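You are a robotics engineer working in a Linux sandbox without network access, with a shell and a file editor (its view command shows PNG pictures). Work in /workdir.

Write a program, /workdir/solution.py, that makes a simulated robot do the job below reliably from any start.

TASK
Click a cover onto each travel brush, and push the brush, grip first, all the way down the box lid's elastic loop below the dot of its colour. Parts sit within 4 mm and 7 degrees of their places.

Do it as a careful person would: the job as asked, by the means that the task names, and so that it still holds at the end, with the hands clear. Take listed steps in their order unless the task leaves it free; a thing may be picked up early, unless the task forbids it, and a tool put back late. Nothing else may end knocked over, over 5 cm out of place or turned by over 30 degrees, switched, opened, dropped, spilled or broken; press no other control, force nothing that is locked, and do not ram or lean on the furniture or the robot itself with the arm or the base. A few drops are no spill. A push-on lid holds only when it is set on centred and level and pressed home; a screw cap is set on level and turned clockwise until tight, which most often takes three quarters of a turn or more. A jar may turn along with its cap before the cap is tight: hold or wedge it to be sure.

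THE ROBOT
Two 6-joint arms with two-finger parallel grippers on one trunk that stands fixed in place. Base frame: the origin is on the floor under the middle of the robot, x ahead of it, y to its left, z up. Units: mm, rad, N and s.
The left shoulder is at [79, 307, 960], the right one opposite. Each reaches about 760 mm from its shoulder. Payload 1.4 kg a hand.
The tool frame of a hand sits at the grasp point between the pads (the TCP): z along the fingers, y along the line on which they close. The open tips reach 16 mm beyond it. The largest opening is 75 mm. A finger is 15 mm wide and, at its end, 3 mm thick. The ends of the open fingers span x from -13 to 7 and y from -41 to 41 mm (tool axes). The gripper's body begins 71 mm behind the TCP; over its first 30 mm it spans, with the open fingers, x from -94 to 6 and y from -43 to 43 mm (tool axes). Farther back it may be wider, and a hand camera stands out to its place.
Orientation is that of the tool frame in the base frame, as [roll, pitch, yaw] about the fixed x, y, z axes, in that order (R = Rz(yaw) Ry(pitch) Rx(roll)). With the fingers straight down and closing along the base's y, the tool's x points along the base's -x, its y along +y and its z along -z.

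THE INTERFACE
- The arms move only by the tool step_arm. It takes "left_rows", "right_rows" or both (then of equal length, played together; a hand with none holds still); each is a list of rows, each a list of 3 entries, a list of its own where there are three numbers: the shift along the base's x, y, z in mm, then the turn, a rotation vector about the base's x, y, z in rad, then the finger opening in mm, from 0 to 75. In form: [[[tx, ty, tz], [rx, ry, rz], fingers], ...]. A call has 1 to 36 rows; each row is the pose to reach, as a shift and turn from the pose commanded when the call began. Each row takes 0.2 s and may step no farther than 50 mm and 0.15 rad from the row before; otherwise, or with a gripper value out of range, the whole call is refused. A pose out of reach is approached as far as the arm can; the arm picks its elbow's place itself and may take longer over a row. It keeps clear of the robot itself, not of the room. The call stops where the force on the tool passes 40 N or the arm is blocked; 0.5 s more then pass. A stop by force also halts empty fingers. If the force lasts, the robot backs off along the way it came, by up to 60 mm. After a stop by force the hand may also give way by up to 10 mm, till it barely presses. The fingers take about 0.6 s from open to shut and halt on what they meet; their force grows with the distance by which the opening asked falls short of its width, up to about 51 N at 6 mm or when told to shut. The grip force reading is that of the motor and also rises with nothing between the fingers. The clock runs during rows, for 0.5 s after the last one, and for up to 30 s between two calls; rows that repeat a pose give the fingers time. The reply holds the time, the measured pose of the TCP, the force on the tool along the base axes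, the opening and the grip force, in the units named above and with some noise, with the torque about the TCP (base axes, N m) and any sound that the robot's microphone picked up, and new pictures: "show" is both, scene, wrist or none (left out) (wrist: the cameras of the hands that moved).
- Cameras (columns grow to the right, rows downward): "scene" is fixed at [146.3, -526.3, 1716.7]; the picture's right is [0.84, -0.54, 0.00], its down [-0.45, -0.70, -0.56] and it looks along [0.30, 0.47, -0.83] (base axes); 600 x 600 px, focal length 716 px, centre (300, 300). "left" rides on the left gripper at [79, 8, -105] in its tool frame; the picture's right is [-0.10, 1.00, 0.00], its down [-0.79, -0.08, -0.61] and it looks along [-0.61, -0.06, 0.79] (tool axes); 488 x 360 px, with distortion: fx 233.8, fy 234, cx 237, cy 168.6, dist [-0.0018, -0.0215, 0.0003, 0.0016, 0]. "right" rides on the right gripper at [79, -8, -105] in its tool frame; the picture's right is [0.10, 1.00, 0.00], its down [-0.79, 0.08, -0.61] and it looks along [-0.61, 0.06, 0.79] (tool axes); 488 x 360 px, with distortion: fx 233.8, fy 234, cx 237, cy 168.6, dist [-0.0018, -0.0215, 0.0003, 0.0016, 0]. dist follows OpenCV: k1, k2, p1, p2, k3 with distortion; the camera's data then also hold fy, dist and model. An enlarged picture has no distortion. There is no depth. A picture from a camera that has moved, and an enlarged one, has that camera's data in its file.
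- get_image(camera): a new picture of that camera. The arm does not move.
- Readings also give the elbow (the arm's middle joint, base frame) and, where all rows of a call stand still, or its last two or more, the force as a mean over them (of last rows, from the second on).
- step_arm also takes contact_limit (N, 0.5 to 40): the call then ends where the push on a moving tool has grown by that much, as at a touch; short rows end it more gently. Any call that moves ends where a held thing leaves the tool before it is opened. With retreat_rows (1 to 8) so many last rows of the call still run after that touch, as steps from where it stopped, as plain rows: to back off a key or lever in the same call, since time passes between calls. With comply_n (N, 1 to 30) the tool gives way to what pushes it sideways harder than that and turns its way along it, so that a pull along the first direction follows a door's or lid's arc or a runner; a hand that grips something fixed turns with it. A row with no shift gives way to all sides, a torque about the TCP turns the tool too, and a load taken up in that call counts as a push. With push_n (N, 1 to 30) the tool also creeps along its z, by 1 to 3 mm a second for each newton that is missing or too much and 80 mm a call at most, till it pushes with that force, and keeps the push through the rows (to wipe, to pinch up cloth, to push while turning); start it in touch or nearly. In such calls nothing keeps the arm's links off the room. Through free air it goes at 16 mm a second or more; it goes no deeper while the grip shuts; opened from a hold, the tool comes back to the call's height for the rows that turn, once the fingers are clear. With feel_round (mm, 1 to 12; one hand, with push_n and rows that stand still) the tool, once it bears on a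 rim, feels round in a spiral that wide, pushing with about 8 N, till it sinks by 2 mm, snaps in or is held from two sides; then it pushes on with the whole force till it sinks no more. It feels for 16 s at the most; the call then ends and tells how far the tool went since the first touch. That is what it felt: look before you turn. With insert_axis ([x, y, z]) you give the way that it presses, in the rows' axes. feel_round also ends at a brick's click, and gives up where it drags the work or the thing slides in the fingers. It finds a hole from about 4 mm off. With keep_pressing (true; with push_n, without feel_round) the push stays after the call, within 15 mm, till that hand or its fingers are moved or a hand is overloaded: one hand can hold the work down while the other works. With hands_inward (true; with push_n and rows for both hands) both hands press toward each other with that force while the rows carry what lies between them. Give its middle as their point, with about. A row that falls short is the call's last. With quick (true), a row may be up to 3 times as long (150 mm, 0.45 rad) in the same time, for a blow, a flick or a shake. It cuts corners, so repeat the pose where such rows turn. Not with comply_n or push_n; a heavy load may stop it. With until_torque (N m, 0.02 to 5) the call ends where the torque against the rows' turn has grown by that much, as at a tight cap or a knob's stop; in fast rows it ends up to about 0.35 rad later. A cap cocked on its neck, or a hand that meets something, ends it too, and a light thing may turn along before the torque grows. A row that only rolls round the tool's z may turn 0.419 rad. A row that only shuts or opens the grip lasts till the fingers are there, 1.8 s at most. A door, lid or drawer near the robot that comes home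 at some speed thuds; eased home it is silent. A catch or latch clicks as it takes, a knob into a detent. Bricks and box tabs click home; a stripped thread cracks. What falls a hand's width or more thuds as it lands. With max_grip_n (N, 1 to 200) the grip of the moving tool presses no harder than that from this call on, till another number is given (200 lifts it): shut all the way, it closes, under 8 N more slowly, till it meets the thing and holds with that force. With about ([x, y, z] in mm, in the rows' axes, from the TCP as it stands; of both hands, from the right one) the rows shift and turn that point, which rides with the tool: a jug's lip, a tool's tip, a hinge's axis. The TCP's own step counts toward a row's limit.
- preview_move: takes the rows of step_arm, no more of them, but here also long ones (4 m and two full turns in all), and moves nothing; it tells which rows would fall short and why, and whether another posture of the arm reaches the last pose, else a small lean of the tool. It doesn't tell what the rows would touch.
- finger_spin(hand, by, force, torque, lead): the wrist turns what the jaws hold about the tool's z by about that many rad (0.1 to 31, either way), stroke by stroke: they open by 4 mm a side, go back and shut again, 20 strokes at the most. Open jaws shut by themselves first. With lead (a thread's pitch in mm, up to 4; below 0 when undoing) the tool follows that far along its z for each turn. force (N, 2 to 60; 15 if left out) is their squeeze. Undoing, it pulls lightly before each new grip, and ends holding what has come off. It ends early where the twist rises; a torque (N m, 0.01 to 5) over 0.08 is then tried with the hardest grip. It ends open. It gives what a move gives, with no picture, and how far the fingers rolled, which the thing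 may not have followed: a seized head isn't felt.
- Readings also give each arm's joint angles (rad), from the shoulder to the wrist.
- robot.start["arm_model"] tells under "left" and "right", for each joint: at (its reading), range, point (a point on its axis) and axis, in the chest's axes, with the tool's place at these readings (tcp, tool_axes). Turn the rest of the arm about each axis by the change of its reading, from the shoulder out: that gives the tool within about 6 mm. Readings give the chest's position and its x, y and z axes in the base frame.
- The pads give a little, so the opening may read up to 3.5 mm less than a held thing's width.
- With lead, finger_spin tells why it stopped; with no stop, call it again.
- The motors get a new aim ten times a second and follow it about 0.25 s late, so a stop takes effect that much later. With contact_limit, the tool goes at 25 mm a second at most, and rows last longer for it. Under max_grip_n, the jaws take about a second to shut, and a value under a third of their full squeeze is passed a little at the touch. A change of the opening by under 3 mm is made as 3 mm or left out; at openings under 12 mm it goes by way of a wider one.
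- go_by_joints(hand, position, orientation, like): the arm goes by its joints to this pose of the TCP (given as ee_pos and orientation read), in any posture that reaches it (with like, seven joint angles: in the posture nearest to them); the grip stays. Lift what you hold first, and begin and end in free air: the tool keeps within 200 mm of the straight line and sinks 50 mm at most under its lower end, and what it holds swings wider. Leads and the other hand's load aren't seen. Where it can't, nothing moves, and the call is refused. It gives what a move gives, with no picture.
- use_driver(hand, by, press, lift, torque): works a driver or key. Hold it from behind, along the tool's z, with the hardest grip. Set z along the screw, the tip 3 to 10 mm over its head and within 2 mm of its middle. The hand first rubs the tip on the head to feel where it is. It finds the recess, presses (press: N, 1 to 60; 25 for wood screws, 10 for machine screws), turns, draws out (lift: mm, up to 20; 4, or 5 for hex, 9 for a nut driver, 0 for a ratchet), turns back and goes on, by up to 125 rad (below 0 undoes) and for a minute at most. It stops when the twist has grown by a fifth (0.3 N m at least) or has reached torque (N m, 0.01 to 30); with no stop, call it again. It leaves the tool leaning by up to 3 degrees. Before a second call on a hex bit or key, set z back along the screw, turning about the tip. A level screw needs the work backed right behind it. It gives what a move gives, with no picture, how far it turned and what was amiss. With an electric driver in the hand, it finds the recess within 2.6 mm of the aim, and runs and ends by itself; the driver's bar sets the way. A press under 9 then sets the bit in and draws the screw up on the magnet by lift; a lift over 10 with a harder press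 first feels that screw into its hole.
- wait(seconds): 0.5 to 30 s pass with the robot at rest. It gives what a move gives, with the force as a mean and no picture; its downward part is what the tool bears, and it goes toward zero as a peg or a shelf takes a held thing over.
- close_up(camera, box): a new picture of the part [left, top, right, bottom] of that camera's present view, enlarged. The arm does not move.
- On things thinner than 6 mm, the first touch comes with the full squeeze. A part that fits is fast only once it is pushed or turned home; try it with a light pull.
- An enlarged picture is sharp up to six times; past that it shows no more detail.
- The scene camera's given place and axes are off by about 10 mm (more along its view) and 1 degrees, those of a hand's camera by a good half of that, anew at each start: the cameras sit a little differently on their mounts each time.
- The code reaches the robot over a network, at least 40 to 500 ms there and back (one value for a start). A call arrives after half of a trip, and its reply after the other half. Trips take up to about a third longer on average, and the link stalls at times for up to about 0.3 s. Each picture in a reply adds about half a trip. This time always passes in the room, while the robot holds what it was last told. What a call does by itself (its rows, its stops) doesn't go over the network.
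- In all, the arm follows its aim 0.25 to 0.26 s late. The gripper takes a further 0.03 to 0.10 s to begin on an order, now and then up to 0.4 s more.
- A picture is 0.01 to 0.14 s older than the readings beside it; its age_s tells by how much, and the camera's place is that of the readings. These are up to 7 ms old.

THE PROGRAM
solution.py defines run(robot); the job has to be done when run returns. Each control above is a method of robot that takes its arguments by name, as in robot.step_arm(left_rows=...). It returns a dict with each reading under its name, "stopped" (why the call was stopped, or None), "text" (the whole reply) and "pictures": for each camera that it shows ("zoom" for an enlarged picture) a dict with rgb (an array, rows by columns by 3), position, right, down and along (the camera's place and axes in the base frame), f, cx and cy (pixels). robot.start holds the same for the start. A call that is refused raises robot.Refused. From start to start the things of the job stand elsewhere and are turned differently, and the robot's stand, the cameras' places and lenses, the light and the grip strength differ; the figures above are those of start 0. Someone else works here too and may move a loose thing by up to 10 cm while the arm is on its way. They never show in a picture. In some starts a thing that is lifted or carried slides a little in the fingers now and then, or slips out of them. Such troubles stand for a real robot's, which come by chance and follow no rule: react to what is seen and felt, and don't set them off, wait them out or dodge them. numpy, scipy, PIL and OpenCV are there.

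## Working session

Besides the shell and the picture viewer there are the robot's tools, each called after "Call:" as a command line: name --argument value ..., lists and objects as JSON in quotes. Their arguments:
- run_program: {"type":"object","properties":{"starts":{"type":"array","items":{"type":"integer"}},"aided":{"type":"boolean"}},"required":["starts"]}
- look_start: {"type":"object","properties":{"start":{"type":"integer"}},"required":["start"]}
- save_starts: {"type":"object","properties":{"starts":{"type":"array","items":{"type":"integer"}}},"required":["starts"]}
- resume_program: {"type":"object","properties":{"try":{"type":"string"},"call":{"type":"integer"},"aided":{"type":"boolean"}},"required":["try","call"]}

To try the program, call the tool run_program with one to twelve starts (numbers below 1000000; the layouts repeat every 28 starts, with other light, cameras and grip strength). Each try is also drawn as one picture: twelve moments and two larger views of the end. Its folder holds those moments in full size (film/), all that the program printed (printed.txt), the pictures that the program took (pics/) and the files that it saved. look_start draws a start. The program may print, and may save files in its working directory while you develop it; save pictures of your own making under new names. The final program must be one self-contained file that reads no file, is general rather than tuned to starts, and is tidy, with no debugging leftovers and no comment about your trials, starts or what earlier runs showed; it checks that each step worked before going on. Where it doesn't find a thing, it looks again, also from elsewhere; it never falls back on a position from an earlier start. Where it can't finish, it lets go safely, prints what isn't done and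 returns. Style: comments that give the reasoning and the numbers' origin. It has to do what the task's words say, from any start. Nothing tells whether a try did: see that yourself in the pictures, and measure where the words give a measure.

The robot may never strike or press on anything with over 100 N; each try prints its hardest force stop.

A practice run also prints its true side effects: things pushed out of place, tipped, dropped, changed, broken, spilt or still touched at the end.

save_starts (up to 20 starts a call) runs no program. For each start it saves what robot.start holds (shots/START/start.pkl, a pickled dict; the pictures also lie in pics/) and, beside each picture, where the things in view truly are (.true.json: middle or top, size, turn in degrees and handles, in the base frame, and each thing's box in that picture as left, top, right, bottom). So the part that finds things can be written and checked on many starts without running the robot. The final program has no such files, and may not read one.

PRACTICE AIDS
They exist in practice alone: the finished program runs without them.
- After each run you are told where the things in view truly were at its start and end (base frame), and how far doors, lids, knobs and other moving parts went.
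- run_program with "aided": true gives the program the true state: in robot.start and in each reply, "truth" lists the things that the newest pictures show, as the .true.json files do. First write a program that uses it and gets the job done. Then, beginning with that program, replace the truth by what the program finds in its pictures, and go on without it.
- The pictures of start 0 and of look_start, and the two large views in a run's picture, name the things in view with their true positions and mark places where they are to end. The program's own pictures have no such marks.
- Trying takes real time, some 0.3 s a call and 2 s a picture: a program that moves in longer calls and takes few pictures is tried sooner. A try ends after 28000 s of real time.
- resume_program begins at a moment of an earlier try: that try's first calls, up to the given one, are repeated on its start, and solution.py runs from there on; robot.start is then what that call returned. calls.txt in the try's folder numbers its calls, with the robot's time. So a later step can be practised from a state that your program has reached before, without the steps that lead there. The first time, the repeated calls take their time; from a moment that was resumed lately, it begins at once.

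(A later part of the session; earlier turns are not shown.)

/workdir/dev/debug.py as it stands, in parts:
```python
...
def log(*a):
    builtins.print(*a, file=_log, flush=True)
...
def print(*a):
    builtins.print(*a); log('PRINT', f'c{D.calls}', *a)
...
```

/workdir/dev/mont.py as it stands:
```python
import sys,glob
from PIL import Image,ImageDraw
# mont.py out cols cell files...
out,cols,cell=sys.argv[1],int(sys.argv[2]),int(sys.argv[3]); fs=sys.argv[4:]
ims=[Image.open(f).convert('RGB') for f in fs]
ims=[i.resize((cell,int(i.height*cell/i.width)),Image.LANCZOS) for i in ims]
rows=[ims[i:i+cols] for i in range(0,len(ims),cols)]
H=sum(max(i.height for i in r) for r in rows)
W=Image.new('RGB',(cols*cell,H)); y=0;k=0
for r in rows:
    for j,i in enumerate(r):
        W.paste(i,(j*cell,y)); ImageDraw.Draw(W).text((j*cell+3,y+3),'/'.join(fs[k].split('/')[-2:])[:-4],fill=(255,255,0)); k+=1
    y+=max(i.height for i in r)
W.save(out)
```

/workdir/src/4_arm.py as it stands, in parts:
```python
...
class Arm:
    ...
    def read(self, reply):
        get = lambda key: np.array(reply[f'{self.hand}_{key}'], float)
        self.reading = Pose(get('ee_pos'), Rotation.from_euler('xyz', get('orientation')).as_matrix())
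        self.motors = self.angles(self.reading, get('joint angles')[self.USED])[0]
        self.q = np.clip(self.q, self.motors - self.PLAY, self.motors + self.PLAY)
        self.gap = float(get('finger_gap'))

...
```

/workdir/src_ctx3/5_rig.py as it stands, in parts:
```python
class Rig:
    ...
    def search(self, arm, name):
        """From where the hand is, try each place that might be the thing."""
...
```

Call:
run_program --starts '[11,1,3,4,8,9,13,14,15,16]'

```text
start 11: the program ran to its end; ended at 824 s after 455 calls; force stops 0; side effects: tb cover3 is still touched; picture: runs/019_start11/film.png
truly, at the start (base frame, mm): walnut sketch box middle [290.0, -140.0, 760.0], turned -90.0 degrees; red travel brush middle [302.0, 59.0, 798.0], turned -100.0 degrees; yellow travel brush middle [315.0, 138.0, 799.0], turned -100.0 degrees; green travel brush middle [295.0, 20.0, 800.0], turned -100.0 degrees; blue travel brush middle [308.0, 99.0, 801.0], turned -100.0 degrees; brass travel cover middle [313.0, -310.0, 798.0], turned -67.0 degrees; brass travel cover middle [329.0, -347.0, 798.0], turned -67.0 degrees; brass travel cover middle [344.0, -384.0, 798.0], turned -67.0 degrees; brass travel cover middle [360.0, -421.0, 798.0], turned -67.0 degrees; drilled brush stand middle [305.0, 79.0, 757.0], turned -100.0 degrees; cover peg block middle [337.0, -365.0, 759.0], turned -67.0 degrees; blue brush loop middle [432.0, -191.0, 795.0], slid to -0.0 (shut 0.0, open 3.0); red brush loop middle [432.0, -89.0, 795.0], slid to -0.0 (shut 0.0, open 3.0); green brush loop middle [432.0, -157.0, 795.0], slid to -0.0 (shut 0.0, open 3.0); yellow brush loop middle [432.0, -123.0, 795.0], slid to -0.0 (shut 0.0, open 3.0); walnut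 box lid middle [497.0, -140.0, 832.0], turned to 145.0 degrees (shut 0.0, open 145.0)
truly, at the end (base frame, mm): walnut sketch box middle [290.0, -140.0, 760.0], turned -90.0 degrees; red travel brush middle [449.0, -90.0, 805.0], turned -138.0 degrees; yellow travel brush middle [450.0, -123.0, 806.0], turned -161.0 degrees; green travel brush middle [240.0, 381.0, 951.0], turned -41.0 degrees; blue travel brush middle [452.0, -191.0, 807.0], turned -131.0 degrees; brass travel cover middle [480.0, -123.0, 827.0], turned -21.0 degrees; brass travel cover middle [480.0, -191.0, 827.0], turned 29.0 degrees; brass travel cover middle [480.0, -90.0, 827.0], turned -63.0 degrees; brass travel cover middle [249.0, 383.0, 986.0], turned 97.0 degrees; cover peg block middle [337.0, -365.0, 759.0], turned -67.0 degrees; blue brush loop middle [432.0, -191.0, 795.0], slid to 0.1 (shut 0.0, open 3.0); green brush loop middle [432.0, -157.0, 795.0], slid to -0.0 (shut 0.0, open 3.0); walnut box lid middle [497.0, -140.0, 832.0], turned to 145.0 degrees (shut 0.0, open 145.0); yellow brush loop middle [432.0, -123.0, 795.0], slid to 0.1 (shut 0.0, open 3.0); red brush loop middle [432.0, -89.0, 795.0], slid to 0.1 (shut 0.0, open 3.0); label middle [516.0, 445.0, 815.0], turned -90.0 degrees
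truly, parts that move: blue brush loop slides from 0 (shut) to 3 (open) mm: -0 at the start, -0 to 0.4 on the way, 0.1 at the end; red brush loop slides from 0 (shut) to 3 (open) mm: -0 at the start, -0 to 0.8 on the way, 0.1 at the end; green brush loop slides from 0 (shut) to 3 (open) mm: -0 at the start, -0 to -0 on the way, -0 at the end; yellow brush loop slides from 0 (shut) to 3 (open) mm: -0 at the start, -0 to 0.5 on the way, 0.1 at the end; walnut box lid turns from 0 (shut) to 145 (open) degrees: 145 at the start, 145 to 145 on the way, 145 at the end; first toggle clip turns from 0 (shut) to 115 (open) degrees: 115 at the start, 115 to 115 on the way, 115 at the end; third toggle clip turns from 0 (shut) to 115 (open) degrees: 115 at the start, 115 to 115 on the way, 115 at the end
Trouble: the hands cannot meet
Trouble: the hands cannot meet
Trouble: the hands cannot meet
Trouble: the hands cannot meet
Trouble: the hands cannot meet
Trouble: the hands cannot meet
Trouble: the hands cannot meet
Trouble: the hands cannot meet
{'stand': [None, None, None, None], 'pegs': [None, None, None, None], 'lid': ['home', None, 'home', 'home']}

start 1: the program ran to its end; ended at 953 s after 487 calls; force stops 0; side effects: none; picture: runs/019_start1/film.png
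truly, at the start (base frame, mm): walnut sketch box middle [340.0, -140.0, 760.0], turned -90.0 degrees; red travel brush middle [395.0, 63.0, 798.0], turned -77.0 degrees; yellow travel brush middle [378.0, 141.0, 799.0], turned -77.0 degrees; green travel brush middle [404.0, 24.0, 800.0], turned -77.0 degrees; blue travel brush middle [386.0, 102.0, 801.0], turned -77.0 degrees; brass travel cover middle [349.0, -319.0, 798.0], turned -86.0 degrees; brass travel cover middle [352.0, -359.0, 798.0], turned -86.0 degrees; brass travel cover middle [355.0, -399.0, 798.0], turned -86.0 degrees; brass travel cover middle [358.0, -439.0, 798.0], turned -86.0 degrees; cover peg block middle [353.0, -379.0, 759.0], turned -86.0 degrees; blue brush loop middle [482.0, -191.0, 795.0], slid to -0.0 (shut 0.0, open 3.0); green brush loop middle [482.0, -157.0, 795.0], slid to -0.0 (shut 0.0, open 3.0); yellow brush loop middle [482.0, -123.0, 795.0], slid to -0.0 (shut 0.0, open 3.0); walnut box lid middle [547.0, -140.0, 832.0], turned to 145.0 degrees (shut 0.0, open 145.0); label middle [566.0, 445.0, 815.0], turned -90.0 degrees; red brush loop middle [482.0, -89.0, 795.0], slid to -0.0 (shut 0.0, open 3.0)
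truly, at the end (base frame, mm): walnut sketch box middle [340.0, -140.0, 760.0], turned -90.0 degrees; red travel brush middle [499.0, -89.0, 805.0], turned -130.0 degrees; yellow travel brush middle [500.0, -123.0, 806.0], turned -131.0 degrees; green travel brush middle [501.0, -157.0, 807.0], turned -112.0 degrees; blue travel brush middle [502.0, -191.0, 807.0], turned -111.0 degrees; brass travel cover middle [530.0, -123.0, 827.0], turned -113.0 degrees; brass travel cover middle [530.0, -191.0, 827.0], turned -79.0 degrees; brass travel cover middle [530.0, -90.0, 827.0], turned -85.0 degrees; brass travel cover middle [530.0, -157.0, 827.0], turned -75.0 degrees; cover peg block middle [353.0, -379.0, 759.0], turned -86.0 degrees; blue brush loop middle [482.0, -191.0, 795.0], slid to 0.1 (shut 0.0, open 3.0); green brush loop middle [482.0, -157.0, 795.0], slid to 0.1 (shut 0.0, open 3.0); yellow brush loop middle [482.0, -123.0, 795.0], slid to 0.1 (shut 0.0, open 3.0); walnut box lid middle [547.0, -140.0, 832.0], turned to 145.0 degrees (shut 0.0, open 145.0); red brush loop middle [482.0, -89.0, 795.0], slid to 0.1 (shut 0.0, open 3.0); label middle [566.0, 445.0, 815.0], turned -90.0 degrees
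truly, parts that move: blue brush loop slides from 0 (shut) to 3 (open) mm: -0 at the start, -0 to 0.8 on the way, 0.1 at the end; green brush loop slides from 0 (shut) to 3 (open) mm: -0 at the start, -0 to 0.7 on the way, 0.1 at the end; yellow brush loop slides from 0 (shut) to 3 (open) mm: -0 at the start, -0 to 0.8 on the way, 0.1 at the end; walnut box lid turns from 0 (shut) to 145 (open) degrees: 145 at the start, 145 to 145 on the way, 145 at the end; red brush loop slides from 0 (shut) to 3 (open) mm: -0 at the start, -0 to 1.1 on the way, 0.1 at the end; first toggle clip turns from 0 (shut) to 115 (open) degrees: 115 at the start, 115 to 115 on the way, 115 at the end; third toggle clip turns from 0 (shut) to 115 (open) degrees: 115 at the start, 115 to 115 on the way, 115 at the end
Trouble: the cover did not go over the brush
Trouble: the cover did not go over the brush
{'stand': [None, None, None, None], 'pegs': [None, None, None, None], 'lid': ['home', 'home', 'home', 'home']}

start 3: the program ran to its end; ended at 905 s after 535 calls; force stops 0; side effects: none; picture: runs/019_start3/film.png
truly, at the start (base frame, mm): walnut sketch box middle [440.0, -40.0, 760.0], turned -90.0 degrees; red travel brush middle [520.0, 174.0, 798.0], turned -82.0 degrees; yellow travel brush middle [509.0, 253.0, 799.0], turned -82.0 degrees; green travel brush middle [526.0, 134.0, 800.0], turned -82.0 degrees; blue travel brush middle [514.0, 213.0, 801.0], turned -82.0 degrees; brass travel cover middle [443.0, -213.0, 798.0], turned -76.0 degrees; brass travel cover middle [453.0, -251.0, 798.0], turned -76.0 degrees; brass travel cover middle [462.0, -290.0, 798.0], turned -76.0 degrees; brass travel cover middle [472.0, -329.0, 798.0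], turned -76.0 degrees; cover peg block middle [458.0, -271.0, 759.0], turned -76.0 degrees; drilled brush stand middle [517.0, 194.0, 757.0], turned -82.0 degrees; red brush loop middle [582.0, 11.0, 795.0], slid to -0.0 (shut 0.0, open 3.0); blue brush loop middle [582.0, -91.0, 795.0], slid to -0.0 (shut 0.0, open 3.0); green brush loop middle [582.0, -57.0, 795.0], slid to -0.0 (shut 0.0, open 3.0); yellow brush loop middle [582.0, -23.0, 795.0], slid to -0.0 (shut 0.0, open 3.0); walnut box lid middle [647.0, -40.0, 832.0], turned to 145.0 degrees (shut 0.0, open 145.0)
truly, at the end (base frame, mm): walnut sketch box middle [439.0, -41.0, 760.0], turned -90.0 degrees; red travel brush middle [598.0, 10.0, 805.0], turned -131.0 degrees; yellow travel brush middle [599.0, -24.0, 806.0], turned -131.0 degrees; green travel brush middle [600.0, -58.0, 807.0], turned -131.0 degrees; blue travel brush middle [600.0, -92.0, 807.0], turned -131.0 degrees; brass travel cover middle [629.0, -25.0, 827.0], turned -100.0 degrees; brass travel cover middle [629.0, -93.0, 827.0], turned -92.0 degrees; brass travel cover middle [629.0, 10.0, 827.0], turned -91.0 degrees; brass travel cover middle [629.0, -59.0, 827.0], turned -93.0 degrees; cover peg block middle [458.0, -271.0, 759.0], turned -76.0 degrees; drilled brush stand middle [518.0, 193.0, 757.0], turned -82.0 degrees; blue brush loop middle [581.0, -92.0, 795.0], slid to 0.1 (shut 0.0, open 3.0)
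truly, parts that move: red brush loop slides from 0 (shut) to 3 (open) mm: -0 at the start, -0 to 2.8 on the way, 0.1 at the end; blue brush loop slides from 0 (shut) to 3 (open) mm: -0 at the start, -0 to 1 on the way, 0.1 at the end; green brush loop slides from 0 (shut) to 3 (open) mm: -0 at the start, -0 to 0.8 on the way, 0.1 at the end; yellow brush loop slides from 0 (shut) to 3 (open) mm: -0 at the start, -0 to 0.8 on the way, 0.1 at the end; walnut box lid turns from 0 (shut) to 145 (open) degrees: 145 at the start, 145 to 145 on the way, 145 at the end; first toggle clip turns from 0 (shut) to 115 (open) degrees: 115 at the start, 115 to 115 on the way, 115 at the end; third toggle clip turns from 0 (shut) to 115 (open) degrees: 115 at the start, 115 to 115 on the way, 115 at the end
{'stand': [None, None, None, None], 'pegs': [None, None, None, None], 'lid': ['home', 'home', 'home', 'home']}

start 4: the program ran to its end; ended at 861 s after 510 calls; force stops 0; side effects: none; picture: runs/019_start4/film.png
truly, at the start (base frame, mm): walnut sketch box middle [390.0, 10.0, 760.0], turned -90.0 degrees; red travel brush middle [425.0, 225.0, 798.0], turned -96.0 degrees; yellow travel brush middle [433.0, 305.0, 799.0], turned -96.0 degrees; green travel brush middle [421.0, 186.0, 800.0], turned -96.0 degrees; blue travel brush middle [429.0, 265.0, 801.0], turned -96.0 degrees; brass travel cover middle [476.0, -165.0, 798.0], turned -101.0 degrees; brass travel cover middle [469.0, -204.0, 798.0], turned -101.0 degrees; brass travel cover middle [461.0, -243.0, 798.0], turned -101.0 degrees; brass travel cover middle [454.0, -283.0, 798.0], turned -101.0 degrees; drilled brush stand middle [427.0, 245.0, 757.0], turned -96.0 degrees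; red brush loop middle [532.0, 61.0, 795.0], slid to -0.0 (shut 0.0, open 3.0); yellow brush loop middle [532.0, 27.0, 795.0], slid to -0.0 (shut 0.0, open 3.0); green brush loop middle [532.0, -7.0, 795.0], slid to -0.0 (shut 0.0, open 3.0); blue brush loop middle [532.0, -41.0, 795.0], slid to -0.0 (shut 0.0, open 3.0); walnut box lid middle [597.0, 10.0, 832.0], turned to 145.0 degrees (shut 0.0, open 145.0); first toggle clip middle [570.0, -545.0, 773.0], turned to 115.0 degrees (shut 0.0, open 115.0)
truly, at the end (base frame, mm): walnut sketch box middle [390.0, 10.0, 760.0], turned -90.0 degrees; red travel brush middle [549.0, 61.0, 805.0], turned -161.0 degrees; yellow travel brush middle [550.0, 27.0, 806.0], turned -162.0 degrees; green travel brush middle [551.0, -7.0, 807.0], turned -176.0 degrees; blue travel brush middle [552.0, -41.0, 807.0], turned 161.0 degrees; brass travel cover middle [580.0, 27.0, 827.0], turned -95.0 degrees; brass travel cover middle [580.0, -41.0, 827.0], turned -106.0 degrees; brass travel cover middle [581.0, 61.0, 827.0], turned -99.0 degrees; brass travel cover middle [581.0, -8.0, 827.0], turned -111.0 degrees; cover peg block middle [464.0, -225.0, 759.0], turned -101.0 degrees; drilled brush stand middle [427.0, 245.0, 757.0], turned -96.0 degrees; blue brush loop middle [532.0, -41.0, 795.0], slid to 0.1 (shut 0.0, open 3.0); first toggle clip middle [570.0, -545.0, 773.0], turned to 115.0 degrees (shut 0.0, open 115.0); green brush loop middle [532.0, -7.0, 795.0], slid to 0.2 (shut 0.0, open 3.0)
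truly, parts that move: red brush loop slides from 0 (shut) to 3 (open) mm: -0 at the start, -0 to 0.3 on the way, 0.1 at the end; yellow brush loop slides from 0 (shut) to 3 (open) mm: -0 at the start, -0 to 0.7 on the way, 0.1 at the end; green brush loop slides from 0 (shut) to 3 (open) mm: -0 at the start, -0 to 0.8 on the way, 0.2 at the end; blue brush loop slides from 0 (shut) to 3 (open) mm: -0 at the start, -0 to 0.7 on the way, 0.1 at the end; walnut box lid turns from 0 (shut) to 145 (open) degrees: 145 at the start, 145 to 145 on the way, 145 at the end; first toggle clip turns from 0 (shut) to 115 (open) degrees: 115 at the start, 115 to 115 on the way, 115 at the end; third toggle clip turns from 0 (shut) to 115 (open) degrees: 115 at the start, 115 to 115 on the way, 115 at the end
{'stand': [None, None, None, None], 'pegs': [None, None, None, None], 'lid': ['home', 'home', 'home', 'home']}

start 8: the program ran to its end; ended at 789 s after 475 calls; force stops 0; side effects: none; picture: runs/019_start8/film.png
truly, at the start (base frame, mm): walnut sketch box middle [440.0, -90.0, 760.0], turned -90.0 degrees; red travel brush middle [483.0, 103.0, 798.0], turned -77.0 degrees; yellow travel brush middle [465.0, 181.0, 799.0], turned -77.0 degrees; green travel brush middle [492.0, 64.0, 800.0], turned -77.0 degrees; blue travel brush middle [474.0, 142.0, 801.0], turned -77.0 degrees; brass travel cover middle [516.0, -256.0, 798.0], turned -116.0 degrees; brass travel cover middle [499.0, -292.0, 798.0], turned -116.0 degrees; brass travel cover middle [482.0, -328.0, 798.0], turned -116.0 degrees; brass travel cover middle [464.0, -364.0, 798.0], turned -116.0 degrees; drilled brush stand middle [479.0, 123.0, 757.0], turned -77.0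 degrees; cover peg block middle [490.0, -310.0, 759.0], turned -116.0 degrees; label middle [666.0, 495.0, 815.0], turned -90.0 degrees
truly, at the end (base frame, mm): walnut sketch box middle [440.0, -90.0, 760.0], turned -90.0 degrees; red travel brush middle [599.0, -40.0, 805.0], turned -112.0 degrees; yellow travel brush middle [600.0, -73.0, 806.0], turned -131.0 degrees; green travel brush middle [601.0, -108.0, 807.0], turned -112.0 degrees; blue travel brush middle [602.0, -141.0, 807.0], turned -148.0 degrees; brass travel cover middle [630.0, -73.0, 827.0], turned -99.0 degrees; brass travel cover middle [630.0, -141.0, 827.0], turned -112.0 degrees; brass travel cover middle [630.0, -40.0, 827.0], turned -99.0 degrees; brass travel cover middle [630.0, -109.0, 827.0], turned -105.0 degrees; cover peg block middle [490.0, -310.0, 759.0], turned -116.0 degrees; blue brush loop middle [582.0, -141.0, 795.0], slid to 0.2 (shut 0.0, open 3.0); green brush loop middle [582.0, -107.0, 795.0], slid to 0.1 (shut 0.0, open 3.0); drilled brush stand middle [479.0, 123.0, 757.0], turned -77.0 degrees; yellow brush loop middle [582.0, -73.0, 795.0], slid to 0.1 (shut 0.0, open 3.0)
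truly, parts that move: red brush loop slides from 0 (shut) to 3 (open) mm: -0 at the start, -0 to 0.9 on the way, 0.1 at the end; yellow brush loop slides from 0 (shut) to 3 (open) mm: -0 at the start, -0 to 0.9 on the way, 0.1 at the end; blue brush loop slides from 0 (shut) to 3 (open) mm: -0 at the start, -0 to 1.5 on the way, 0.2 at the end; green brush loop slides from 0 (shut) to 3 (open) mm: -0 at the start, -0 to 1.4 on the way, 0.1 at the end; walnut box lid turns from 0 (shut) to 145 (open) degrees: 145 at the start, 145 to 145 on the way, 145 at the end; third toggle clip turns from 0 (shut) to 115 (open) degrees: 115 at the start, 115 to 115 on the way, 115 at the end; first toggle clip turns from 0 (shut) to 115 (open) degrees: 115 at the start, 115 to 115 on the way, 115 at the end
Trouble: the hands cannot meet
Trouble: the hands cannot meet
{'stand': [None, None, None, None], 'pegs': [None, None, None, None], 'lid': ['home', 'home', 'home', 'home']}

start 9: the program ran to its end; ended at 751 s after 400 calls; force stops 0; side effects: tb cover2 is still touched; picture: runs/019_start9/film.png
truly, at the start (base frame, mm): walnut sketch box middle [340.0, 10.0, 760.0], turned -90.0 degrees; red travel brush middle [365.0, 217.0, 798.0], turned -99.0 degrees; yellow travel brush middle [377.0, 296.0, 799.0], turned -99.0 degrees; green travel brush middle [359.0, 177.0, 800.0], turned -99.0 degrees; blue travel brush middle [371.0, 256.0, 801.0], turned -99.0 degrees; brass travel cover middle [349.0, -148.0, 798.0], turned -76.0 degrees; brass travel cover middle [359.0, -187.0, 798.0], turned -76.0 degrees; brass travel cover middle [368.0, -226.0, 798.0], turned -76.0 degrees; brass travel cover middle [378.0, -265.0, 798.0], turned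 -76.0 degrees; cover peg block middle [363.0, -207.0, 759.0], turned -76.0 degrees; drilled brush stand middle [368.0, 237.0, 757.0], turned -99.0 degrees; red brush loop middle [482.0, 61.0, 795.0], slid to -0.0 (shut 0.0, open 3.0); blue brush loop middle [482.0, -41.0, 795.0], slid to -0.0 (shut 0.0, open 3.0); yellow brush loop middle [482.0, 27.0, 795.0], slid to -0.0 (shut 0.0, open 3.0); green brush loop middle [482.0, -7.0, 795.0], slid to -0.0 (shut 0.0, open 3.0); walnut box lid middle [547.0, 10.0, 832.0], turned to 145.0 degrees (shut 0.0, open 145.0)
truly, at the end (base frame, mm): walnut sketch box middle [340.0, 10.0, 760.0], turned -90.0 degrees; red travel brush middle [241.0, 381.0, 949.0], turned -70.0 degrees; yellow travel brush middle [500.0, 27.0, 806.0], turned 161.0 degrees; green travel brush middle [359.0, 178.0, 800.0], turned -97.0 degrees; blue travel brush middle [502.0, -42.0, 807.0], turned 160.0 degrees; brass travel cover middle [530.0, 26.0, 827.0], turned -99.0 degrees; brass travel cover middle [530.0, -42.0, 827.0], turned -106.0 degrees; brass travel cover middle [250.0, 384.0, 986.0], turned -5.0 degrees; brass travel cover middle [378.0, -265.0, 798.0], turned -75.0 degrees; cover peg block middle [363.0, -207.0, 759.0], turned -75.0 degrees; drilled brush stand middle [368.0, 237.0, 757.0], turned -99.0 degrees; blue brush loop middle [482.0, -41.0, 795.0], slid to 0.1 (shut 0.0, open 3.0); first toggle clip middle [520.0, -545.0, 773.0], turned to 115.0 degrees (shut 0.0, open 115.0); green brush loop middle [482.0, -7.0, 795.0], slid to -0.0 (shut 0.0, open 3.0); third toggle clip middle [603.0, -497.0, 773.0], turned to 115.0 degrees (shut 0.0, open 115.0); label middle [566.0, 595.0, 815.0], turned -90.0 degrees
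truly, parts that move: red brush loop slides from 0 (shut) to 3 (open) mm: -0 at the start, -0 to -0 on the way, -0 at the end; blue brush loop slides from 0 (shut) to 3 (open) mm: -0 at the start, -0 to 0.5 on the way, 0.1 at the end; yellow brush loop slides from 0 (shut) to 3 (open) mm: -0 at the start, -0 to 0.4 on the way, 0.1 at the end; green brush loop slides from 0 (shut) to 3 (open) mm: -0 at the start, -0 to -0 on the way, -0 at the end; walnut box lid turns from 0 (shut) to 145 (open) degrees: 145 at the start, 145 to 145 on the way, 145 at the end; first toggle clip turns from 0 (shut) to 115 (open) degrees: 115 at the start, 115 to 115 on the way, 115 at the end; third toggle clip turns from 0 (shut) to 115 (open) degrees: 115 at the start, 115 to 115 on the way, 115 at the end
Trouble: the hands cannot meet
Trouble: the hands cannot meet
Trouble: the hands cannot meet
Trouble: the hands cannot meet
Trouble: the hands cannot meet
Trouble: the hands cannot meet
Trouble: the hands cannot meet
Trouble: the hands cannot meet
{'stand': ['brush', None, None, None], 'pegs': ['cover', None, None, None], 'lid': ['home', None, 'home', None]}

start 13: the program ran to its end; ended at 926 s after 524 calls; force stops 0; side effects: none; picture: runs/019_start13/film.png
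truly, at the start (base frame, mm): walnut sketch box middle [390.0, 10.0, 760.0], turned -90.0 degrees; red travel brush middle [444.0, 217.0, 798.0], turned -95.0 degrees; yellow travel brush middle [452.0, 297.0, 799.0], turned -95.0 degrees; green travel brush middle [440.0, 177.0, 800.0], turned -95.0 degrees; blue travel brush middle [448.0, 257.0, 801.0], turned -95.0 degrees; brass travel cover middle [392.0, -170.0, 798.0], turned -68.0 degrees; brass travel cover middle [407.0, -207.0, 798.0], turned -68.0 degrees; brass travel cover middle [422.0, -245.0, 798.0], turned -68.0 degrees; brass travel cover middle [437.0, -282.0, 798.0], turned -68.0 degrees; cover peg block middle [415.0, -226.0, 759.0], turned -68.0 degrees; drilled brush stand middle [446.0, 237.0, 757.0], turned -95.0 degrees; red brush loop middle [532.0, 61.0, 795.0], slid to -0.0 (shut 0.0, open 3.0); yellow brush loop middle [532.0, 27.0, 795.0], slid to -0.0 (shut 0.0, open 3.0); blue brush loop middle [532.0, -41.0, 795.0], slid to -0.0 (shut 0.0, open 3.0); green brush loop middle [532.0, -7.0, 795.0], slid to -0.0 (shut 0.0, open 3.0); walnut box lid middle [597.0, 10.0, 832.0], turned to 145.0 degrees (shut 0.0, open 145.0)
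truly, at the end (base frame, mm): walnut sketch box middle [390.0, 10.0, 760.0], turned -90.0 degrees; red travel brush middle [549.0, 61.0, 805.0], turned -161.0 degrees; yellow travel brush middle [550.0, 27.0, 806.0], turned -161.0 degrees; green travel brush middle [551.0, -7.0, 806.0], turned -177.0 degrees; blue travel brush middle [552.0, -41.0, 807.0], turned -161.0 degrees; brass travel cover middle [580.0, 27.0, 827.0], turned -92.0 degrees; brass travel cover middle [580.0, -41.0, 827.0], turned -89.0 degrees; brass travel cover middle [580.0, 61.0, 827.0], turned -93.0 degrees; brass travel cover middle [580.0, -7.0, 827.0], turned -95.0 degrees; cover peg block middle [415.0, -226.0, 759.0], turned -68.0 degrees; drilled brush stand middle [446.0, 237.0, 757.0], turned -95.0 degrees; first toggle clip middle [570.0, -545.0, 773.0], turned to 115.0 degrees (shut 0.0, open 115.0); blue brush loop middle [532.0, -41.0, 795.0], slid to 0.1 (shut 0.0, open 3.0)
truly, parts that move: red brush loop slides from 0 (shut) to 3 (open) mm: -0 at the start, -0 to 1 on the way, 0.1 at the end; yellow brush loop slides from 0 (shut) to 3 (open) mm: -0 at the start, -0 to 0.7 on the way, 0.1 at the end; blue brush loop slides from 0 (shut) to 3 (open) mm: -0 at the start, -0 to 0.9 on the way, 0.1 at the end; green brush loop slides from 0 (shut) to 3 (open) mm: -0 at the start, -0 to 0.4 on the way, 0.2 at the end; walnut box lid turns from 0 (shut) to 145 (open) degrees: 145 at the start, 145 to 145 on the way, 145 at the end; first toggle clip turns from 0 (shut) to 115 (open) degrees: 115 at the start, 115 to 115 on the way, 115 at the end; third toggle clip turns from 0 (shut) to 115 (open) degrees: 115 at the start, 115 to 115 on the way, 115 at the end
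{'stand': [None, None, None, None], 'pegs': [None, None, None, None], 'lid': ['home', 'home', 'home', 'home']}

start 14: the program ran to its end; ended at 911 s after 535 calls; force stops 0; side effects: tb cover0 on the floor; picture: runs/019_start14/film.png
truly, at the start (base frame, mm): walnut sketch box middle [390.0, -40.0, 760.0], turned -90.0 degrees; red travel brush middle [461.0, 166.0, 798.0], turned -80.0 degrees; yellow travel brush middle [447.0, 245.0, 799.0], turned -80.0 degrees; green travel brush middle [468.0, 127.0, 800.0], turned -80.0 degrees; blue travel brush middle [454.0, 206.0, 801.0], turned -80.0 degrees; brass travel cover middle [442.0, -192.0, 798.0], turned -85.0 degrees; brass travel cover middle [445.0, -232.0, 798.0], turned -85.0 degrees; brass travel cover middle [448.0, -272.0, 798.0], turned -85.0 degrees; brass travel cover middle [452.0, -312.0, 798.0], turned -85.0 degrees; cover peg block middle [447.0, -252.0, 759.0], turned -85.0 degrees; first toggle clip middle [570.0, -595.0, 773.0], turned to 115.0 degrees (shut 0.0, open 115.0); label middle [616.0, 545.0, 815.0], turned -90.0 degrees; drilled brush stand middle [458.0, 186.0, 757.0], turned -80.0 degrees; steel brush washer middle [622.0, -595.0, 773.0], turned -90.0 degrees; third toggle clip middle [653.0, -547.0, 773.0], turned to 115.0 degrees (shut 0.0, open 115.0)
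truly, at the end (base frame, mm): walnut sketch box middle [390.0, -40.0, 760.0], turned -90.0 degrees; red travel brush middle [471.0, 171.0, 798.0], turned -75.0 degrees; yellow travel brush middle [550.0, -23.0, 806.0], turned -162.0 degrees; green travel brush middle [483.0, 135.0, 800.0], turned -87.0 degrees; blue travel brush middle [552.0, -91.0, 807.0], turned -161.0 degrees; brass travel cover middle [153.0, 253.0, 6.0], turned 126.0 degrees; brass travel cover middle [580.0, -23.0, 827.0], turned -115.0 degrees; brass travel cover middle [580.0, -91.0, 827.0], turned -114.0 degrees; brass travel cover middle [767.0, 67.0, 746.0], turned -6.0 degrees; cover peg block middle [445.0, -253.0, 759.0], turned -86.0 degrees; drilled brush stand middle [466.0, 190.0, 757.0], turned -76.0 degrees; blue brush loop middle [532.0, -91.0, 795.0], slid to 0.1 (shut 0.0, open 3.0); green brush loop middle [532.0, -57.0, 795.0], slid to -0.0 (shut 0.0, open 3.0); yellow brush loop middle [532.0, -23.0, 795.0], slid to 0.1 (shut 0.0, open 3.0); label middle [616.0, 545.0, 815.0], turned -90.0 degrees; walnut box lid middle [597.0, -40.0, 832.0], turned to 145.0 degrees (shut 0.0, open 145.0)
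truly, parts that move: first toggle clip turns from 0 (shut) to 115 (open) degrees: 115 at the start, 115 to 115 on the way, 115 at the end; third toggle clip turns from 0 (shut) to 115 (open) degrees: 115 at the start, 115 to 115 on the way, 115 at the end; red brush loop slides from 0 (shut) to 3 (open) mm: -0 at the start, -0 to -0 on the way, -0 at the end; yellow brush loop slides from 0 (shut) to 3 (open) mm: -0 at the start, -0 to 0.1 on the way, 0.1 at the end; green brush loop slides from 0 (shut) to 3 (open) mm: -0 at the start, -0 to -0 on the way, -0 at the end; walnut box lid turns from 0 (shut) to 145 (open) degrees: 145 at the start, 145 to 145 on the way, 145 at the end; blue brush loop slides from 0 (shut) to 3 (open) mm: -0 at the start, -0 to 0.6 on the way, 0.1 at the end
Trouble: the cover did not go over the brush
Trouble: the left hand did not see the part that it was to take
Trouble: the cover did not go over the brush
Trouble: the cover did not go over the brush
Trouble: the cover did not go over the brush
Trouble: the left hand did not see the part that it was to take
{'stand': ['brush', 'brush', None, None], 'pegs': [None, None, None, None], 'lid': ['home', None, 'home', None]}

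start 15: the program ran to its end; ended at 832 s after 509 calls; force stops 0; side effects: none; picture: runs/019_start15/film.png
truly, at the start (base frame, mm): walnut sketch box middle [390.0, 10.0, 760.0], turned -90.0 degrees; red travel brush middle [434.0, 218.0, 798.0], turned -97.0 degrees; yellow travel brush middle [443.0, 297.0, 799.0], turned -97.0 degrees; green travel brush middle [429.0, 178.0, 800.0], turned -97.0 degrees; blue travel brush middle [439.0, 257.0, 801.0], turned -97.0 degrees; brass travel cover middle [472.0, -148.0, 798.0], turned -96.0 degrees; brass travel cover middle [468.0, -188.0, 798.0], turned -96.0 degrees; brass travel cover middle [464.0, -227.0, 798.0], turned -96.0 degrees; brass travel cover middle [459.0, -267.0, 798.0], turned -96.0 degrees; drilled brush stand middle [436.0, 238.0, 757.0], turned -97.0 degrees; red brush loop middle [532.0, 61.0, 795.0], slid to -0.0 (shut 0.0, open 3.0); yellow brush loop middle [532.0, 27.0, 795.0], slid to -0.0 (shut 0.0, open 3.0); green brush loop middle [532.0, -7.0, 795.0], slid to -0.0 (shut 0.0, open 3.0); cover peg block middle [466.0, -207.0, 759.0], turned -96.0 degrees; walnut box lid middle [597.0, 10.0, 832.0], turned to 145.0 degrees (shut 0.0, open 145.0); blue brush loop middle [532.0, -41.0, 795.0], slid to -0.0 (shut 0.0, open 3.0)
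truly, at the end (base frame, mm): walnut sketch box middle [390.0, 10.0, 760.0], turned -90.0 degrees; red travel brush middle [549.0, 62.0, 805.0], turned -161.0 degrees; yellow travel brush middle [550.0, 27.0, 806.0], turned -160.0 degrees; green travel brush middle [551.0, -6.0, 806.0], turned -174.0 degrees; blue travel brush middle [552.0, -41.0, 807.0], turned 161.0 degrees; brass travel cover middle [581.0, 27.0, 827.0], turned -84.0 degrees; brass travel cover middle [581.0, -41.0, 827.0], turned -119.0 degrees; brass travel cover middle [580.0, 62.0, 827.0], turned -97.0 degrees; brass travel cover middle [581.0, -7.0, 827.0], turned -119.0 degrees; cover peg block middle [464.0, -209.0, 759.0], turned -96.0 degrees; drilled brush stand middle [436.0, 238.0, 757.0], turned -97.0 degrees; first toggle clip middle [570.0, -545.0, 773.0], turned to 115.0 degrees (shut 0.0, open 115.0); blue brush loop middle [532.0, -41.0, 795.0], slid to 0.1 (shut 0.0, open 3.0); green brush loop middle [532.0, -7.0, 795.0], slid to 0.2 (shut 0.0, open 3.0); label middle [616.0, 595.0, 815.0], turned -90.0 degrees
truly, parts that move: red brush loop slides from 0 (shut) to 3 (open) mm: -0 at the start, -0 to 0.4 on the way, 0.1 at the end; yellow brush loop slides from 0 (shut) to 3 (open) mm: -0 at the start, -0 to 0.5 on the way, 0.1 at the end; green brush loop slides from 0 (shut) to 3 (open) mm: -0 at the start, -0 to 0.4 on the way, 0.2 at the end; walnut box lid turns from 0 (shut) to 145 (open) degrees: 145 at the start, 145 to 145 on the way, 145 at the end; blue brush loop slides from 0 (shut) to 3 (open) mm: -0 at the start, -0 to 0.5 on the way, 0.1 at the end; first toggle clip turns from 0 (shut) to 115 (open) degrees: 115 at the start, 115 to 115 on the way, 115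 at the end; third toggle clip turns from 0 (shut) to 115 (open) degrees: 115 at the start, 115 to 115 on the way, 115 at the end
{'stand': [None, None, None, None], 'pegs': [None, None, None, None], 'lid': ['home', 'home', 'home', 'home']}

start 16: the program ran to its end; ended at 906 s after 499 calls; force stops 0; side effects: tb cover3 is still touched; picture: runs/019_start16/film.png
truly, at the start (base frame, mm): walnut sketch box middle [340.0, -40.0, 760.0], turned -90.0 degrees; red travel brush middle [410.0, 152.0, 798.0], turned -96.0 degrees; yellow travel brush middle [417.0, 232.0, 799.0], turned -96.0 degrees; green travel brush middle [406.0, 113.0, 800.0], turned -96.0 degrees; blue travel brush middle [414.0, 192.0, 801.0], turned -96.0 degrees; brass travel cover middle [348.0, -206.0, 798.0], turned -63.0 degrees; brass travel cover middle [366.0, -242.0, 798.0], turned -63.0 degrees; brass travel cover middle [384.0, -278.0, 798.0], turned -63.0 degrees; brass travel cover middle [402.0, -314.0, 798.0], turned -63.0 degrees; drilled brush stand middle [412.0, 172.0, 757.0], turned -96.0 degrees; red brush loop middle [482.0, 11.0, 795.0], slid to -0.0 (shut 0.0, open 3.0); yellow brush loop middle [482.0, -23.0, 795.0], slid to -0.0 (shut 0.0, open 3.0); green brush loop middle [482.0, -57.0, 795.0], slid to -0.0 (shut 0.0, open 3.0); cover peg block middle [375.0, -260.0, 759.0], turned -63.0 degrees; walnut box lid middle [547.0, -40.0, 832.0], turned to 145.0 degrees (shut 0.0, open 145.0); blue brush loop middle [482.0, -91.0, 795.0], slid to -0.0 (shut 0.0, open 3.0)
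truly, at the end (base frame, mm): walnut sketch box middle [340.0, -40.0, 760.0], turned -90.0 degrees; red travel brush middle [499.0, 11.0, 805.0], turned -131.0 degrees; yellow travel brush middle [500.0, -23.0, 806.0], turned 162.0 degrees; green travel brush middle [251.0, 371.0, 953.0], turned -59.0 degrees; blue travel brush middle [502.0, -91.0, 807.0], turned -168.0 degrees; brass travel cover middle [530.0, -23.0, 827.0], turned -103.0 degrees; brass travel cover middle [530.0, -91.0, 827.0], turned -91.0 degrees; brass travel cover middle [530.0, 10.0, 827.0], turned -82.0 degrees; brass travel cover middle [259.0, 373.0, 987.0], turned 24.0 degrees; cover peg block middle [375.0, -261.0, 759.0], turned -64.0 degrees; drilled brush stand middle [412.0, 172.0, 757.0], turned -96.0 degrees; blue brush loop middle [482.0, -91.0, 795.0], slid to 0.2 (shut 0.0, open 3.0); green brush loop middle [482.0, -57.0, 795.0], slid to -0.0 (shut 0.0, open 3.0); label middle [566.0, 545.0, 815.0], turned -90.0 degrees; yellow brush loop middle [482.0, -23.0, 795.0], slid to 0.1 (shut 0.0, open 3.0); walnut box lid middle [547.0, -40.0, 832.0], turned to 145.0 degrees (shut 0.0, open 145.0)
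truly, parts that move: red brush loop slides from 0 (shut) to 3 (open) mm: -0 at the start, -0 to 1.1 on the way, 0.1 at the end; yellow brush loop slides from 0 (shut) to 3 (open) mm: -0 at the start, -0 to 1.1 on the way, 0.1 at the end; green brush loop slides from 0 (shut) to 3 (open) mm: -0 at the start, -0 to -0 on the way, -0 at the end; walnut box lid turns from 0 (shut) to 145 (open) degrees: 145 at the start, 145 to 145 on the way, 145 at the end; blue brush loop slides from 0 (shut) to 3 (open) mm: -0 at the start, -0 to 1 on the way, 0.2 at the end; first toggle clip turns from 0 (shut) to 115 (open) degrees: 115 at the start, 115 to 115 on the way, 115 at the end; third toggle clip turns from 0 (shut) to 115 (open) degrees: 115 at the start, 115 to 115 on the way, 115 at the end
Trouble: the hands cannot meet
Trouble: the hands cannot meet
Trouble: the hands cannot meet
Trouble: the hands cannot meet
Trouble: the hands cannot meet
Trouble: the hands cannot meet
Trouble: the hands cannot meet
Trouble: the hands cannot meet
{'stand': [None, None, None, None], 'pegs': [None, None, None, None], 'lid': ['home', None, 'home', 'home']}
```

```bash
cd /workdir; python3 - <<'EOF'
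import re
L=open('/workdir/runs/019_start14/log.txt').read().split('\n')
idx=[i for i,l in enumerate(L) if 'PRINT' in l]
for l in L[idx[0]-13:idx[1]+1]: print(l[:165])
EOF
echo; for s in 9 11 16; do grep -B3 -m1 "cannot meet" runs/019_start$s/log.txt | grep seat; done
```

```text
      c43 lift off [-0.4 -1.2  0.7] F [ 0.6 -1.  -4.2]
   [015 c44] cover score 0.79 n 82 at [ 434.6 -197.8  870.5] sd [1.1 0.4 0.2] moved [ 0.4 -0.1 -0.2 -0.1 -0.7 -0. ]
      seat right h 58.2 [ 1.2 -0.1  5.6] slant 38.9 gap 10.6
== set_cover c44 t74.9 right ccc- bbbb ----
   [016 c46] stand score 0.86 n 299 at [451.9 185.  743.9] sd [0.5 0.6 0.6] moved [-7.2 -4.5  1.8  0.7  0.2 -1. ]
   [017 c47] cover score 0.79 n 82 at [371.4  70.  874.9] sd [0.8 0.8 0.3] moved [-0.1 -0.   0.  -0.1  0.   0. ]
      seat right h 58.2 [ 1.3 -0.2  5.6] slant 38.9 gap 10.6
   [018 c49] cover score 0.79 n 82 at [442.  109.7 864.5] sd [0.8 0.8 0.3] moved [-0.   0.1  0.  -0.  -0.1  0. ]
      seat right h 58.2 [ 1.3 -0.1  5.6] slant 38.8 gap 10.6
   [019 c50] brush2 score 0.74 n 101 at [465.2 121.6 798. ] sd [0.6 0.6 1. ] moved [ 0.  -0.3  0.2  0.   0.4 -0. ]
      c51 set_cover off [-1.  -0.4 -1.8] F [-7.6 -5.7 -2.3]
      c55 set_cover off [6.7 7.  7.1] F [5.1 5.1 3.9]
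      c58 set_cover off [15.6 16.3 15.8] F [ 3.1  1.8 10.2]
PRINT c60 Trouble: the cover did not go over the brush
== regroup c63 t98.0 ccc- bbbb ----
== take_stock c65 t104.2 stand ccc- bbbb ----
   [023 c68] stand score 0.79 n 356 at [455.1 180.4 741.4] sd [0.3 0.1 0.5] moved [ 0.3 -0.3 -0.4 -0.1  0.   0. ]
      STOCK stand True ['brush', 'brush', 'brush', 'brush']
== take_stock c68 t113.7 lid ccc- bbbb ----
   [024 c70] lid score 0.87 n 292 at [493.  -47.3 784.9] sd [0.3 0.2 0.5] moved [-1.1 -1.6  4.8 -0.4 -0.2 -0.1]
      STOCK lid True [None, None, None, None]
== set_cover c70 t122.1 right ccc- bbbb ----
   [025 c73] stand score 0.85 n 293 at [457.2 182.  742. ] sd [0.6 0.7 0.8] moved [ 0.9  0.1  0.8  0.2 -0.1 -0. ]
   [026 c74] cover score 0.79 n 82 at [365.6  62.  873.5] sd [0.8 0.8 0.3] moved [-0.1  0.  -0.1 -0.  -0.   0. ]
      seat right h 58.3 [ 1.4 -0.2  5.5] slant 38.7 gap 10.6
   [027 c76] cover score 0.79 n 82 at [444.1 106.8 861.4] sd [0.8 0.8 0.3] moved [-0.1  0.1  0.  -0.  -0.   0. ]
      seat right h 58.2 [ 1.4 -0.1  5.5] slant 38.7 gap 10.6
   [028 c77] brush2 score 0.71 n 93 at [465.7 121.5 796.3] sd [0.7 0.7 1.1] moved [-1.1 -0.1 -0.9  0.  -0.7 -0. ]
      c78 set_cover off [-0.8 -1.6 -1.4] F [-7.3 -6.7 -1.9]
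      c82 set_cover off [-1.5 -2.8 -1.7] F [ 0.2 -1.   1.5]
      c85 set_cover off [-3.5 -4.3 -6.1] F [-1.4 -2.3  1.9]
      c88 set_cover off [-1.  -1.2 -0. ] F [-0.7 -0.4  1.4]
      c91 set_cover off [-2.8 -2.7 -3.1] F [-0.2 -0.6  2.1]
   TEXT 95 heard: thud
== take_stock c95 t165.1 pegs ccc- Cbbb ----
   [029 c97] pegs score 0.93 n 283 at [ 440.3 -260.3  740. ] sd [0.3 0.1 0.4] moved [-0.6 -2.2 -1.2 -0.6  0.5 -0. ]
      STOCK pegs True ['cover', 'cover', 'cover', None]
== take_cover c97 t169.9 ccc- Cbbb ----
      take_top stand 0 slant 20 heading -24
   [030 c100] stand score 0.63 n 274 at [456.8 182.  741. ] sd [0.5 0.2 0.9] moved [ 0.3 -0.  -0.3  0.4 -0.1  0.4]
   [031 c102] stand score 0.60 n 252 at [456.1 181.6 741.2] sd [0.5 0.2 0.8] moved [-0.2 -0.2 -0.   0.3  0.   0.3]
   [032 c103] covered score 0.22 n 158 at [466.8 122.2 797.3] sd [0.6 0.4 1. ] moved [ 0.2 -0.1  0.3  0.1  0.7  0. ]
PRINT c103 Trouble: the left hand did not see the part that it was to take

      seat left h 55.0 [1.  0.1 6.2] slant 18.8 gap 10.5
      seat left h 55.1 [1.9 0.1 6. ] slant 19.0 gap 10.7
      seat left h 54.4 [ 1.7 -0.1  6. ] slant 18.9 gap 10.4
```

```bash
cd /workdir && python3 dev/mont.py /tmp/m.png 3 440 runs/019_start14/{018,019,020,021,022,032}_*.jpg; head -4 runs/019_start14/log.txt | cut -c1-140;  grep -B6 "did not go" runs/019_start1/log.txt | cut -c1-150
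```

```text
   [001 c2] fingers score 0.83 n 112 at [ 2.3  5.4 -6.9] sd [0.1 0.1 0.2] moved [ 2.3  5.5 -6.9 -0.3 -0.   0.2]
   [002 c4] fingers score 0.79 n 112 at [ 0.1 -0.   0.2] sd [0.1 0.1 0.1] moved [ 0.1  0.   0.2 -0.1  0.1  0. ]
   [003 c6] fingers score 0.83 n 112 at [-1.9 -3.   1.2] sd [0.2 0.1 0.3] moved [-1.9 -3.   1.2  0.1 -0.  -0.2]
   [004 c8] fingers score 0.80 n 112 at [ 0.1 -0.1  0.2] sd [0.1 0.1 0.1] moved [ 0.1 -0.1  0.2 -0.1 -0.  -0.2]
   [073 c247] cover score 0.80 n 79 at [388.6  56.5 868. ] sd [0.7 0.8 0.4] moved [-0.  -0.   0.2  0.   0.2 -0. ]
      seat right h 57.5 [1.7 0.  5.6] slant 30.4 gap 10.7
   [074 c248] brush0 score 0.64 n 100 at [401.2  62.8 798.8] sd [0.5 0.5 1.2] moved [-0.5  0.4  0.1  0.4  0.  -0. ]
      c249 set_cover off [ 0.2 -0.6  0.7] F [-5.  -4.7 -1.5]
      c256 set_cover off [2.4 2.2 3.9] F [0.9 0.4 3.9]
      c259 set_cover off [ 7.4  8.  13.9] F [-0.2 -0.6  7.2]
PRINT c261 Trouble: the cover did not go over the brush
--
   [083 c278] brush0 score 0.68 n 91 at [403.7  63.4 800.1] sd [0.6 0.7 1.2] moved [ 1.5  0.4  1.4 -1.   2.  -0. ]
      c279 set_cover off [-0.  -0.   1.5] F [-5.4 -5.5 -0.1]
      c283 set_cover off [-1.4 -1.7 -0.8] F [3.7 5.8 0.5]
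      c286 set_cover off [-3.1 -3.1 -1.7] F [1.2 0.9 2.2]
      c289 set_cover off [-1.2 -0.8  6.5] F [-1.6 -0.1  5.1]
      c292 set_cover off [ 1.5  2.9 17.5] F [-1.9  0.5 11.6]
PRINT c294 Trouble: the cover did not go over the brush
```

View /tmp/m.png

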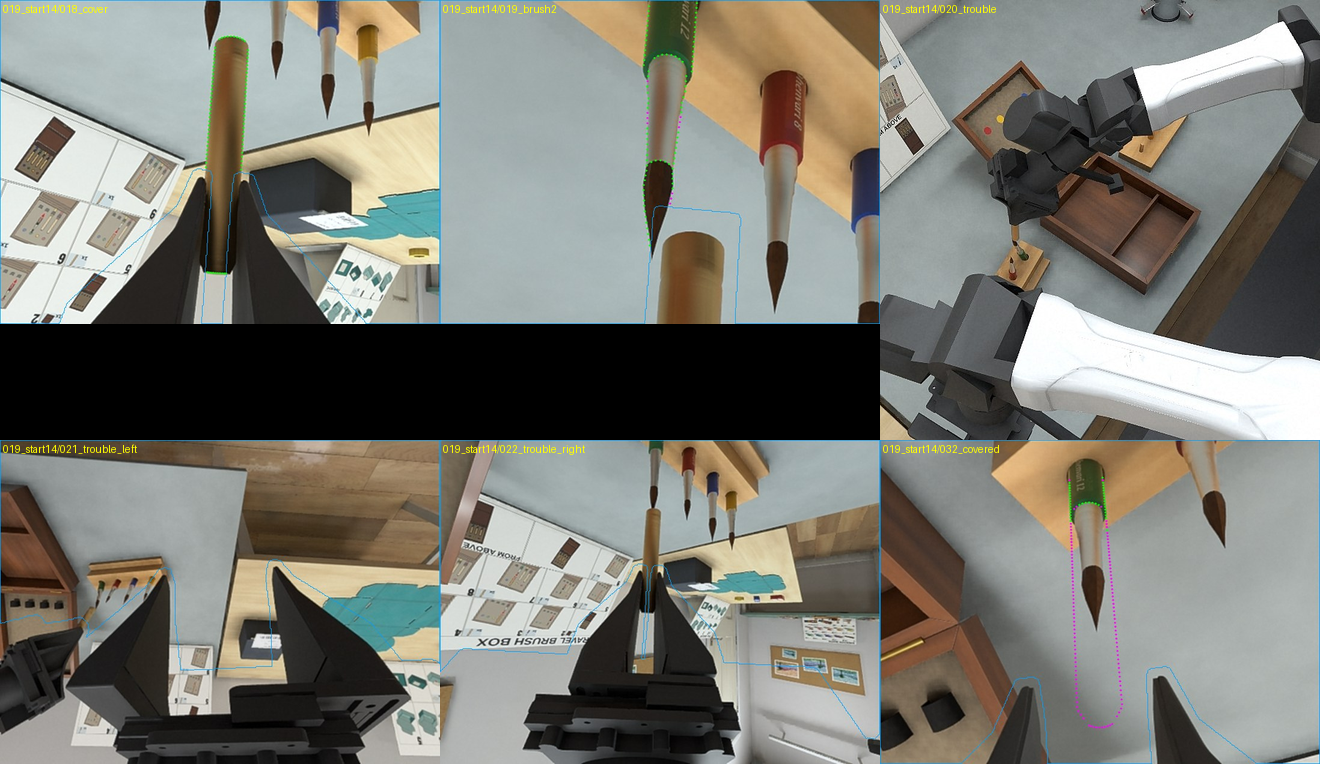

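```bash
cd /workdir && python3 - <<'EOF'
import re,glob,numpy as np
for d in sorted(glob.glob('runs/01[89]_*')):
    out={'right':[],'left':[]}; cur=None
    for l in open(d+'/log.txt'):
        if l.startswith('== set_cover'): hand=l.split()[4]; cur=[]; out[hand].append(cur)
        m=re.search(r'set_cover off \[(.*?)\]',l)
        if m:
            v=np.array(m[1].split(),float); cur.append(np.sign(v[0])*np.hypot(*v[:2]))
    print(d[5:].ljust(12),' | '.join(' '.join('%.0f'%x for x in c[1:5]) for c in out['right']),' L:',' | '.join(' '.join('%.0f'%x for x in c[1:5]) for c in out['left'][:2]))
EOF
```

```text
018_start10  -2 1 1 1 | -1 -1 -1 -0 | -1 -1 -3 1 | -2 -1 1 1  L: 1 -2 0 -0 | 0 -1 -1 0
018_start11  -1 -1 -0 -0 |  |  |  |  |  |  |   L: 
018_start2   1 -2 2 1 | -0 1 -2 -0 | 2 0 -1 0 | -1 -2 1 0  L: 1 -0 0 0 | 0 1 0 -1
018_start26  -2 -2 -2 -2 | -1 -1 -1 -1 | 1 0 -1 -0 | 1 -2 -2 -1  L: -1 0 0 -1 | -2 -1 -3 1
019_start1   -1 -1 1 1 | -2 -1 0 0 | 3 11 | -2 -4 -1 3 | 0 2 1 1 | 1 1 1 2  L: 
019_start11  -2 -1 -1 -1 | -2 -1 -1 0 | -1 -1 -1 -1 | -2 -1 -1 -0  L: 
019_start13  -1 0 -1 -0 | -2 -1 -2 0 | -2 -1 -2 0 | 1 -1 0 -1  L: -0 -1 1 0 | 2 2 0 0
019_start14  10 23 | -3 -6 -2 -4 | 1 -2 1 -1 | -3 2 0 1 | 11 16 | -6 -4 4 7 | -6 -2 0 12 | -5 -5 -4 -6  L: 1 1 0 1 | 1 2 1 0
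019_start15  -1 0 0 1 | -3 -2 -2 0 | -3 0 -2 -0 | -3 -1 -2 1  L: -1 -0 -1 0 | -1 -0 -0 -1
019_start16  -1 -1 1 1 | 0 1 0 -1 | -2 -3 0 0 | -3 -2 0 1  L: 0 -1 0 0 | -0 -1 0 -1
019_start3   -4 -1 1 2 | 1 -3 -1 -1 | -1 -3 -2 -2 | 1 -2 1 2  L: -1 -1 2 2 | 1 1 2 1
019_start4   -2 -1 -2 0 | -3 -5 -1 1 | -1 0 0 1 | -2 -1 1 -0  L: -1 -1 -0 -1 | -1 0 -2 0
019_start8   -2 -3 0 -1 | 2 -5 -1 -2 | 1 -4 1 1 | -1 1 -1 -0  L: -0 0 0 0
019_start9   -0 -0 -1 2 | -2 0 -0 -1 | 0 1 -2 0  L: 0 1 -1 1 | -1 -0 0 -1
```

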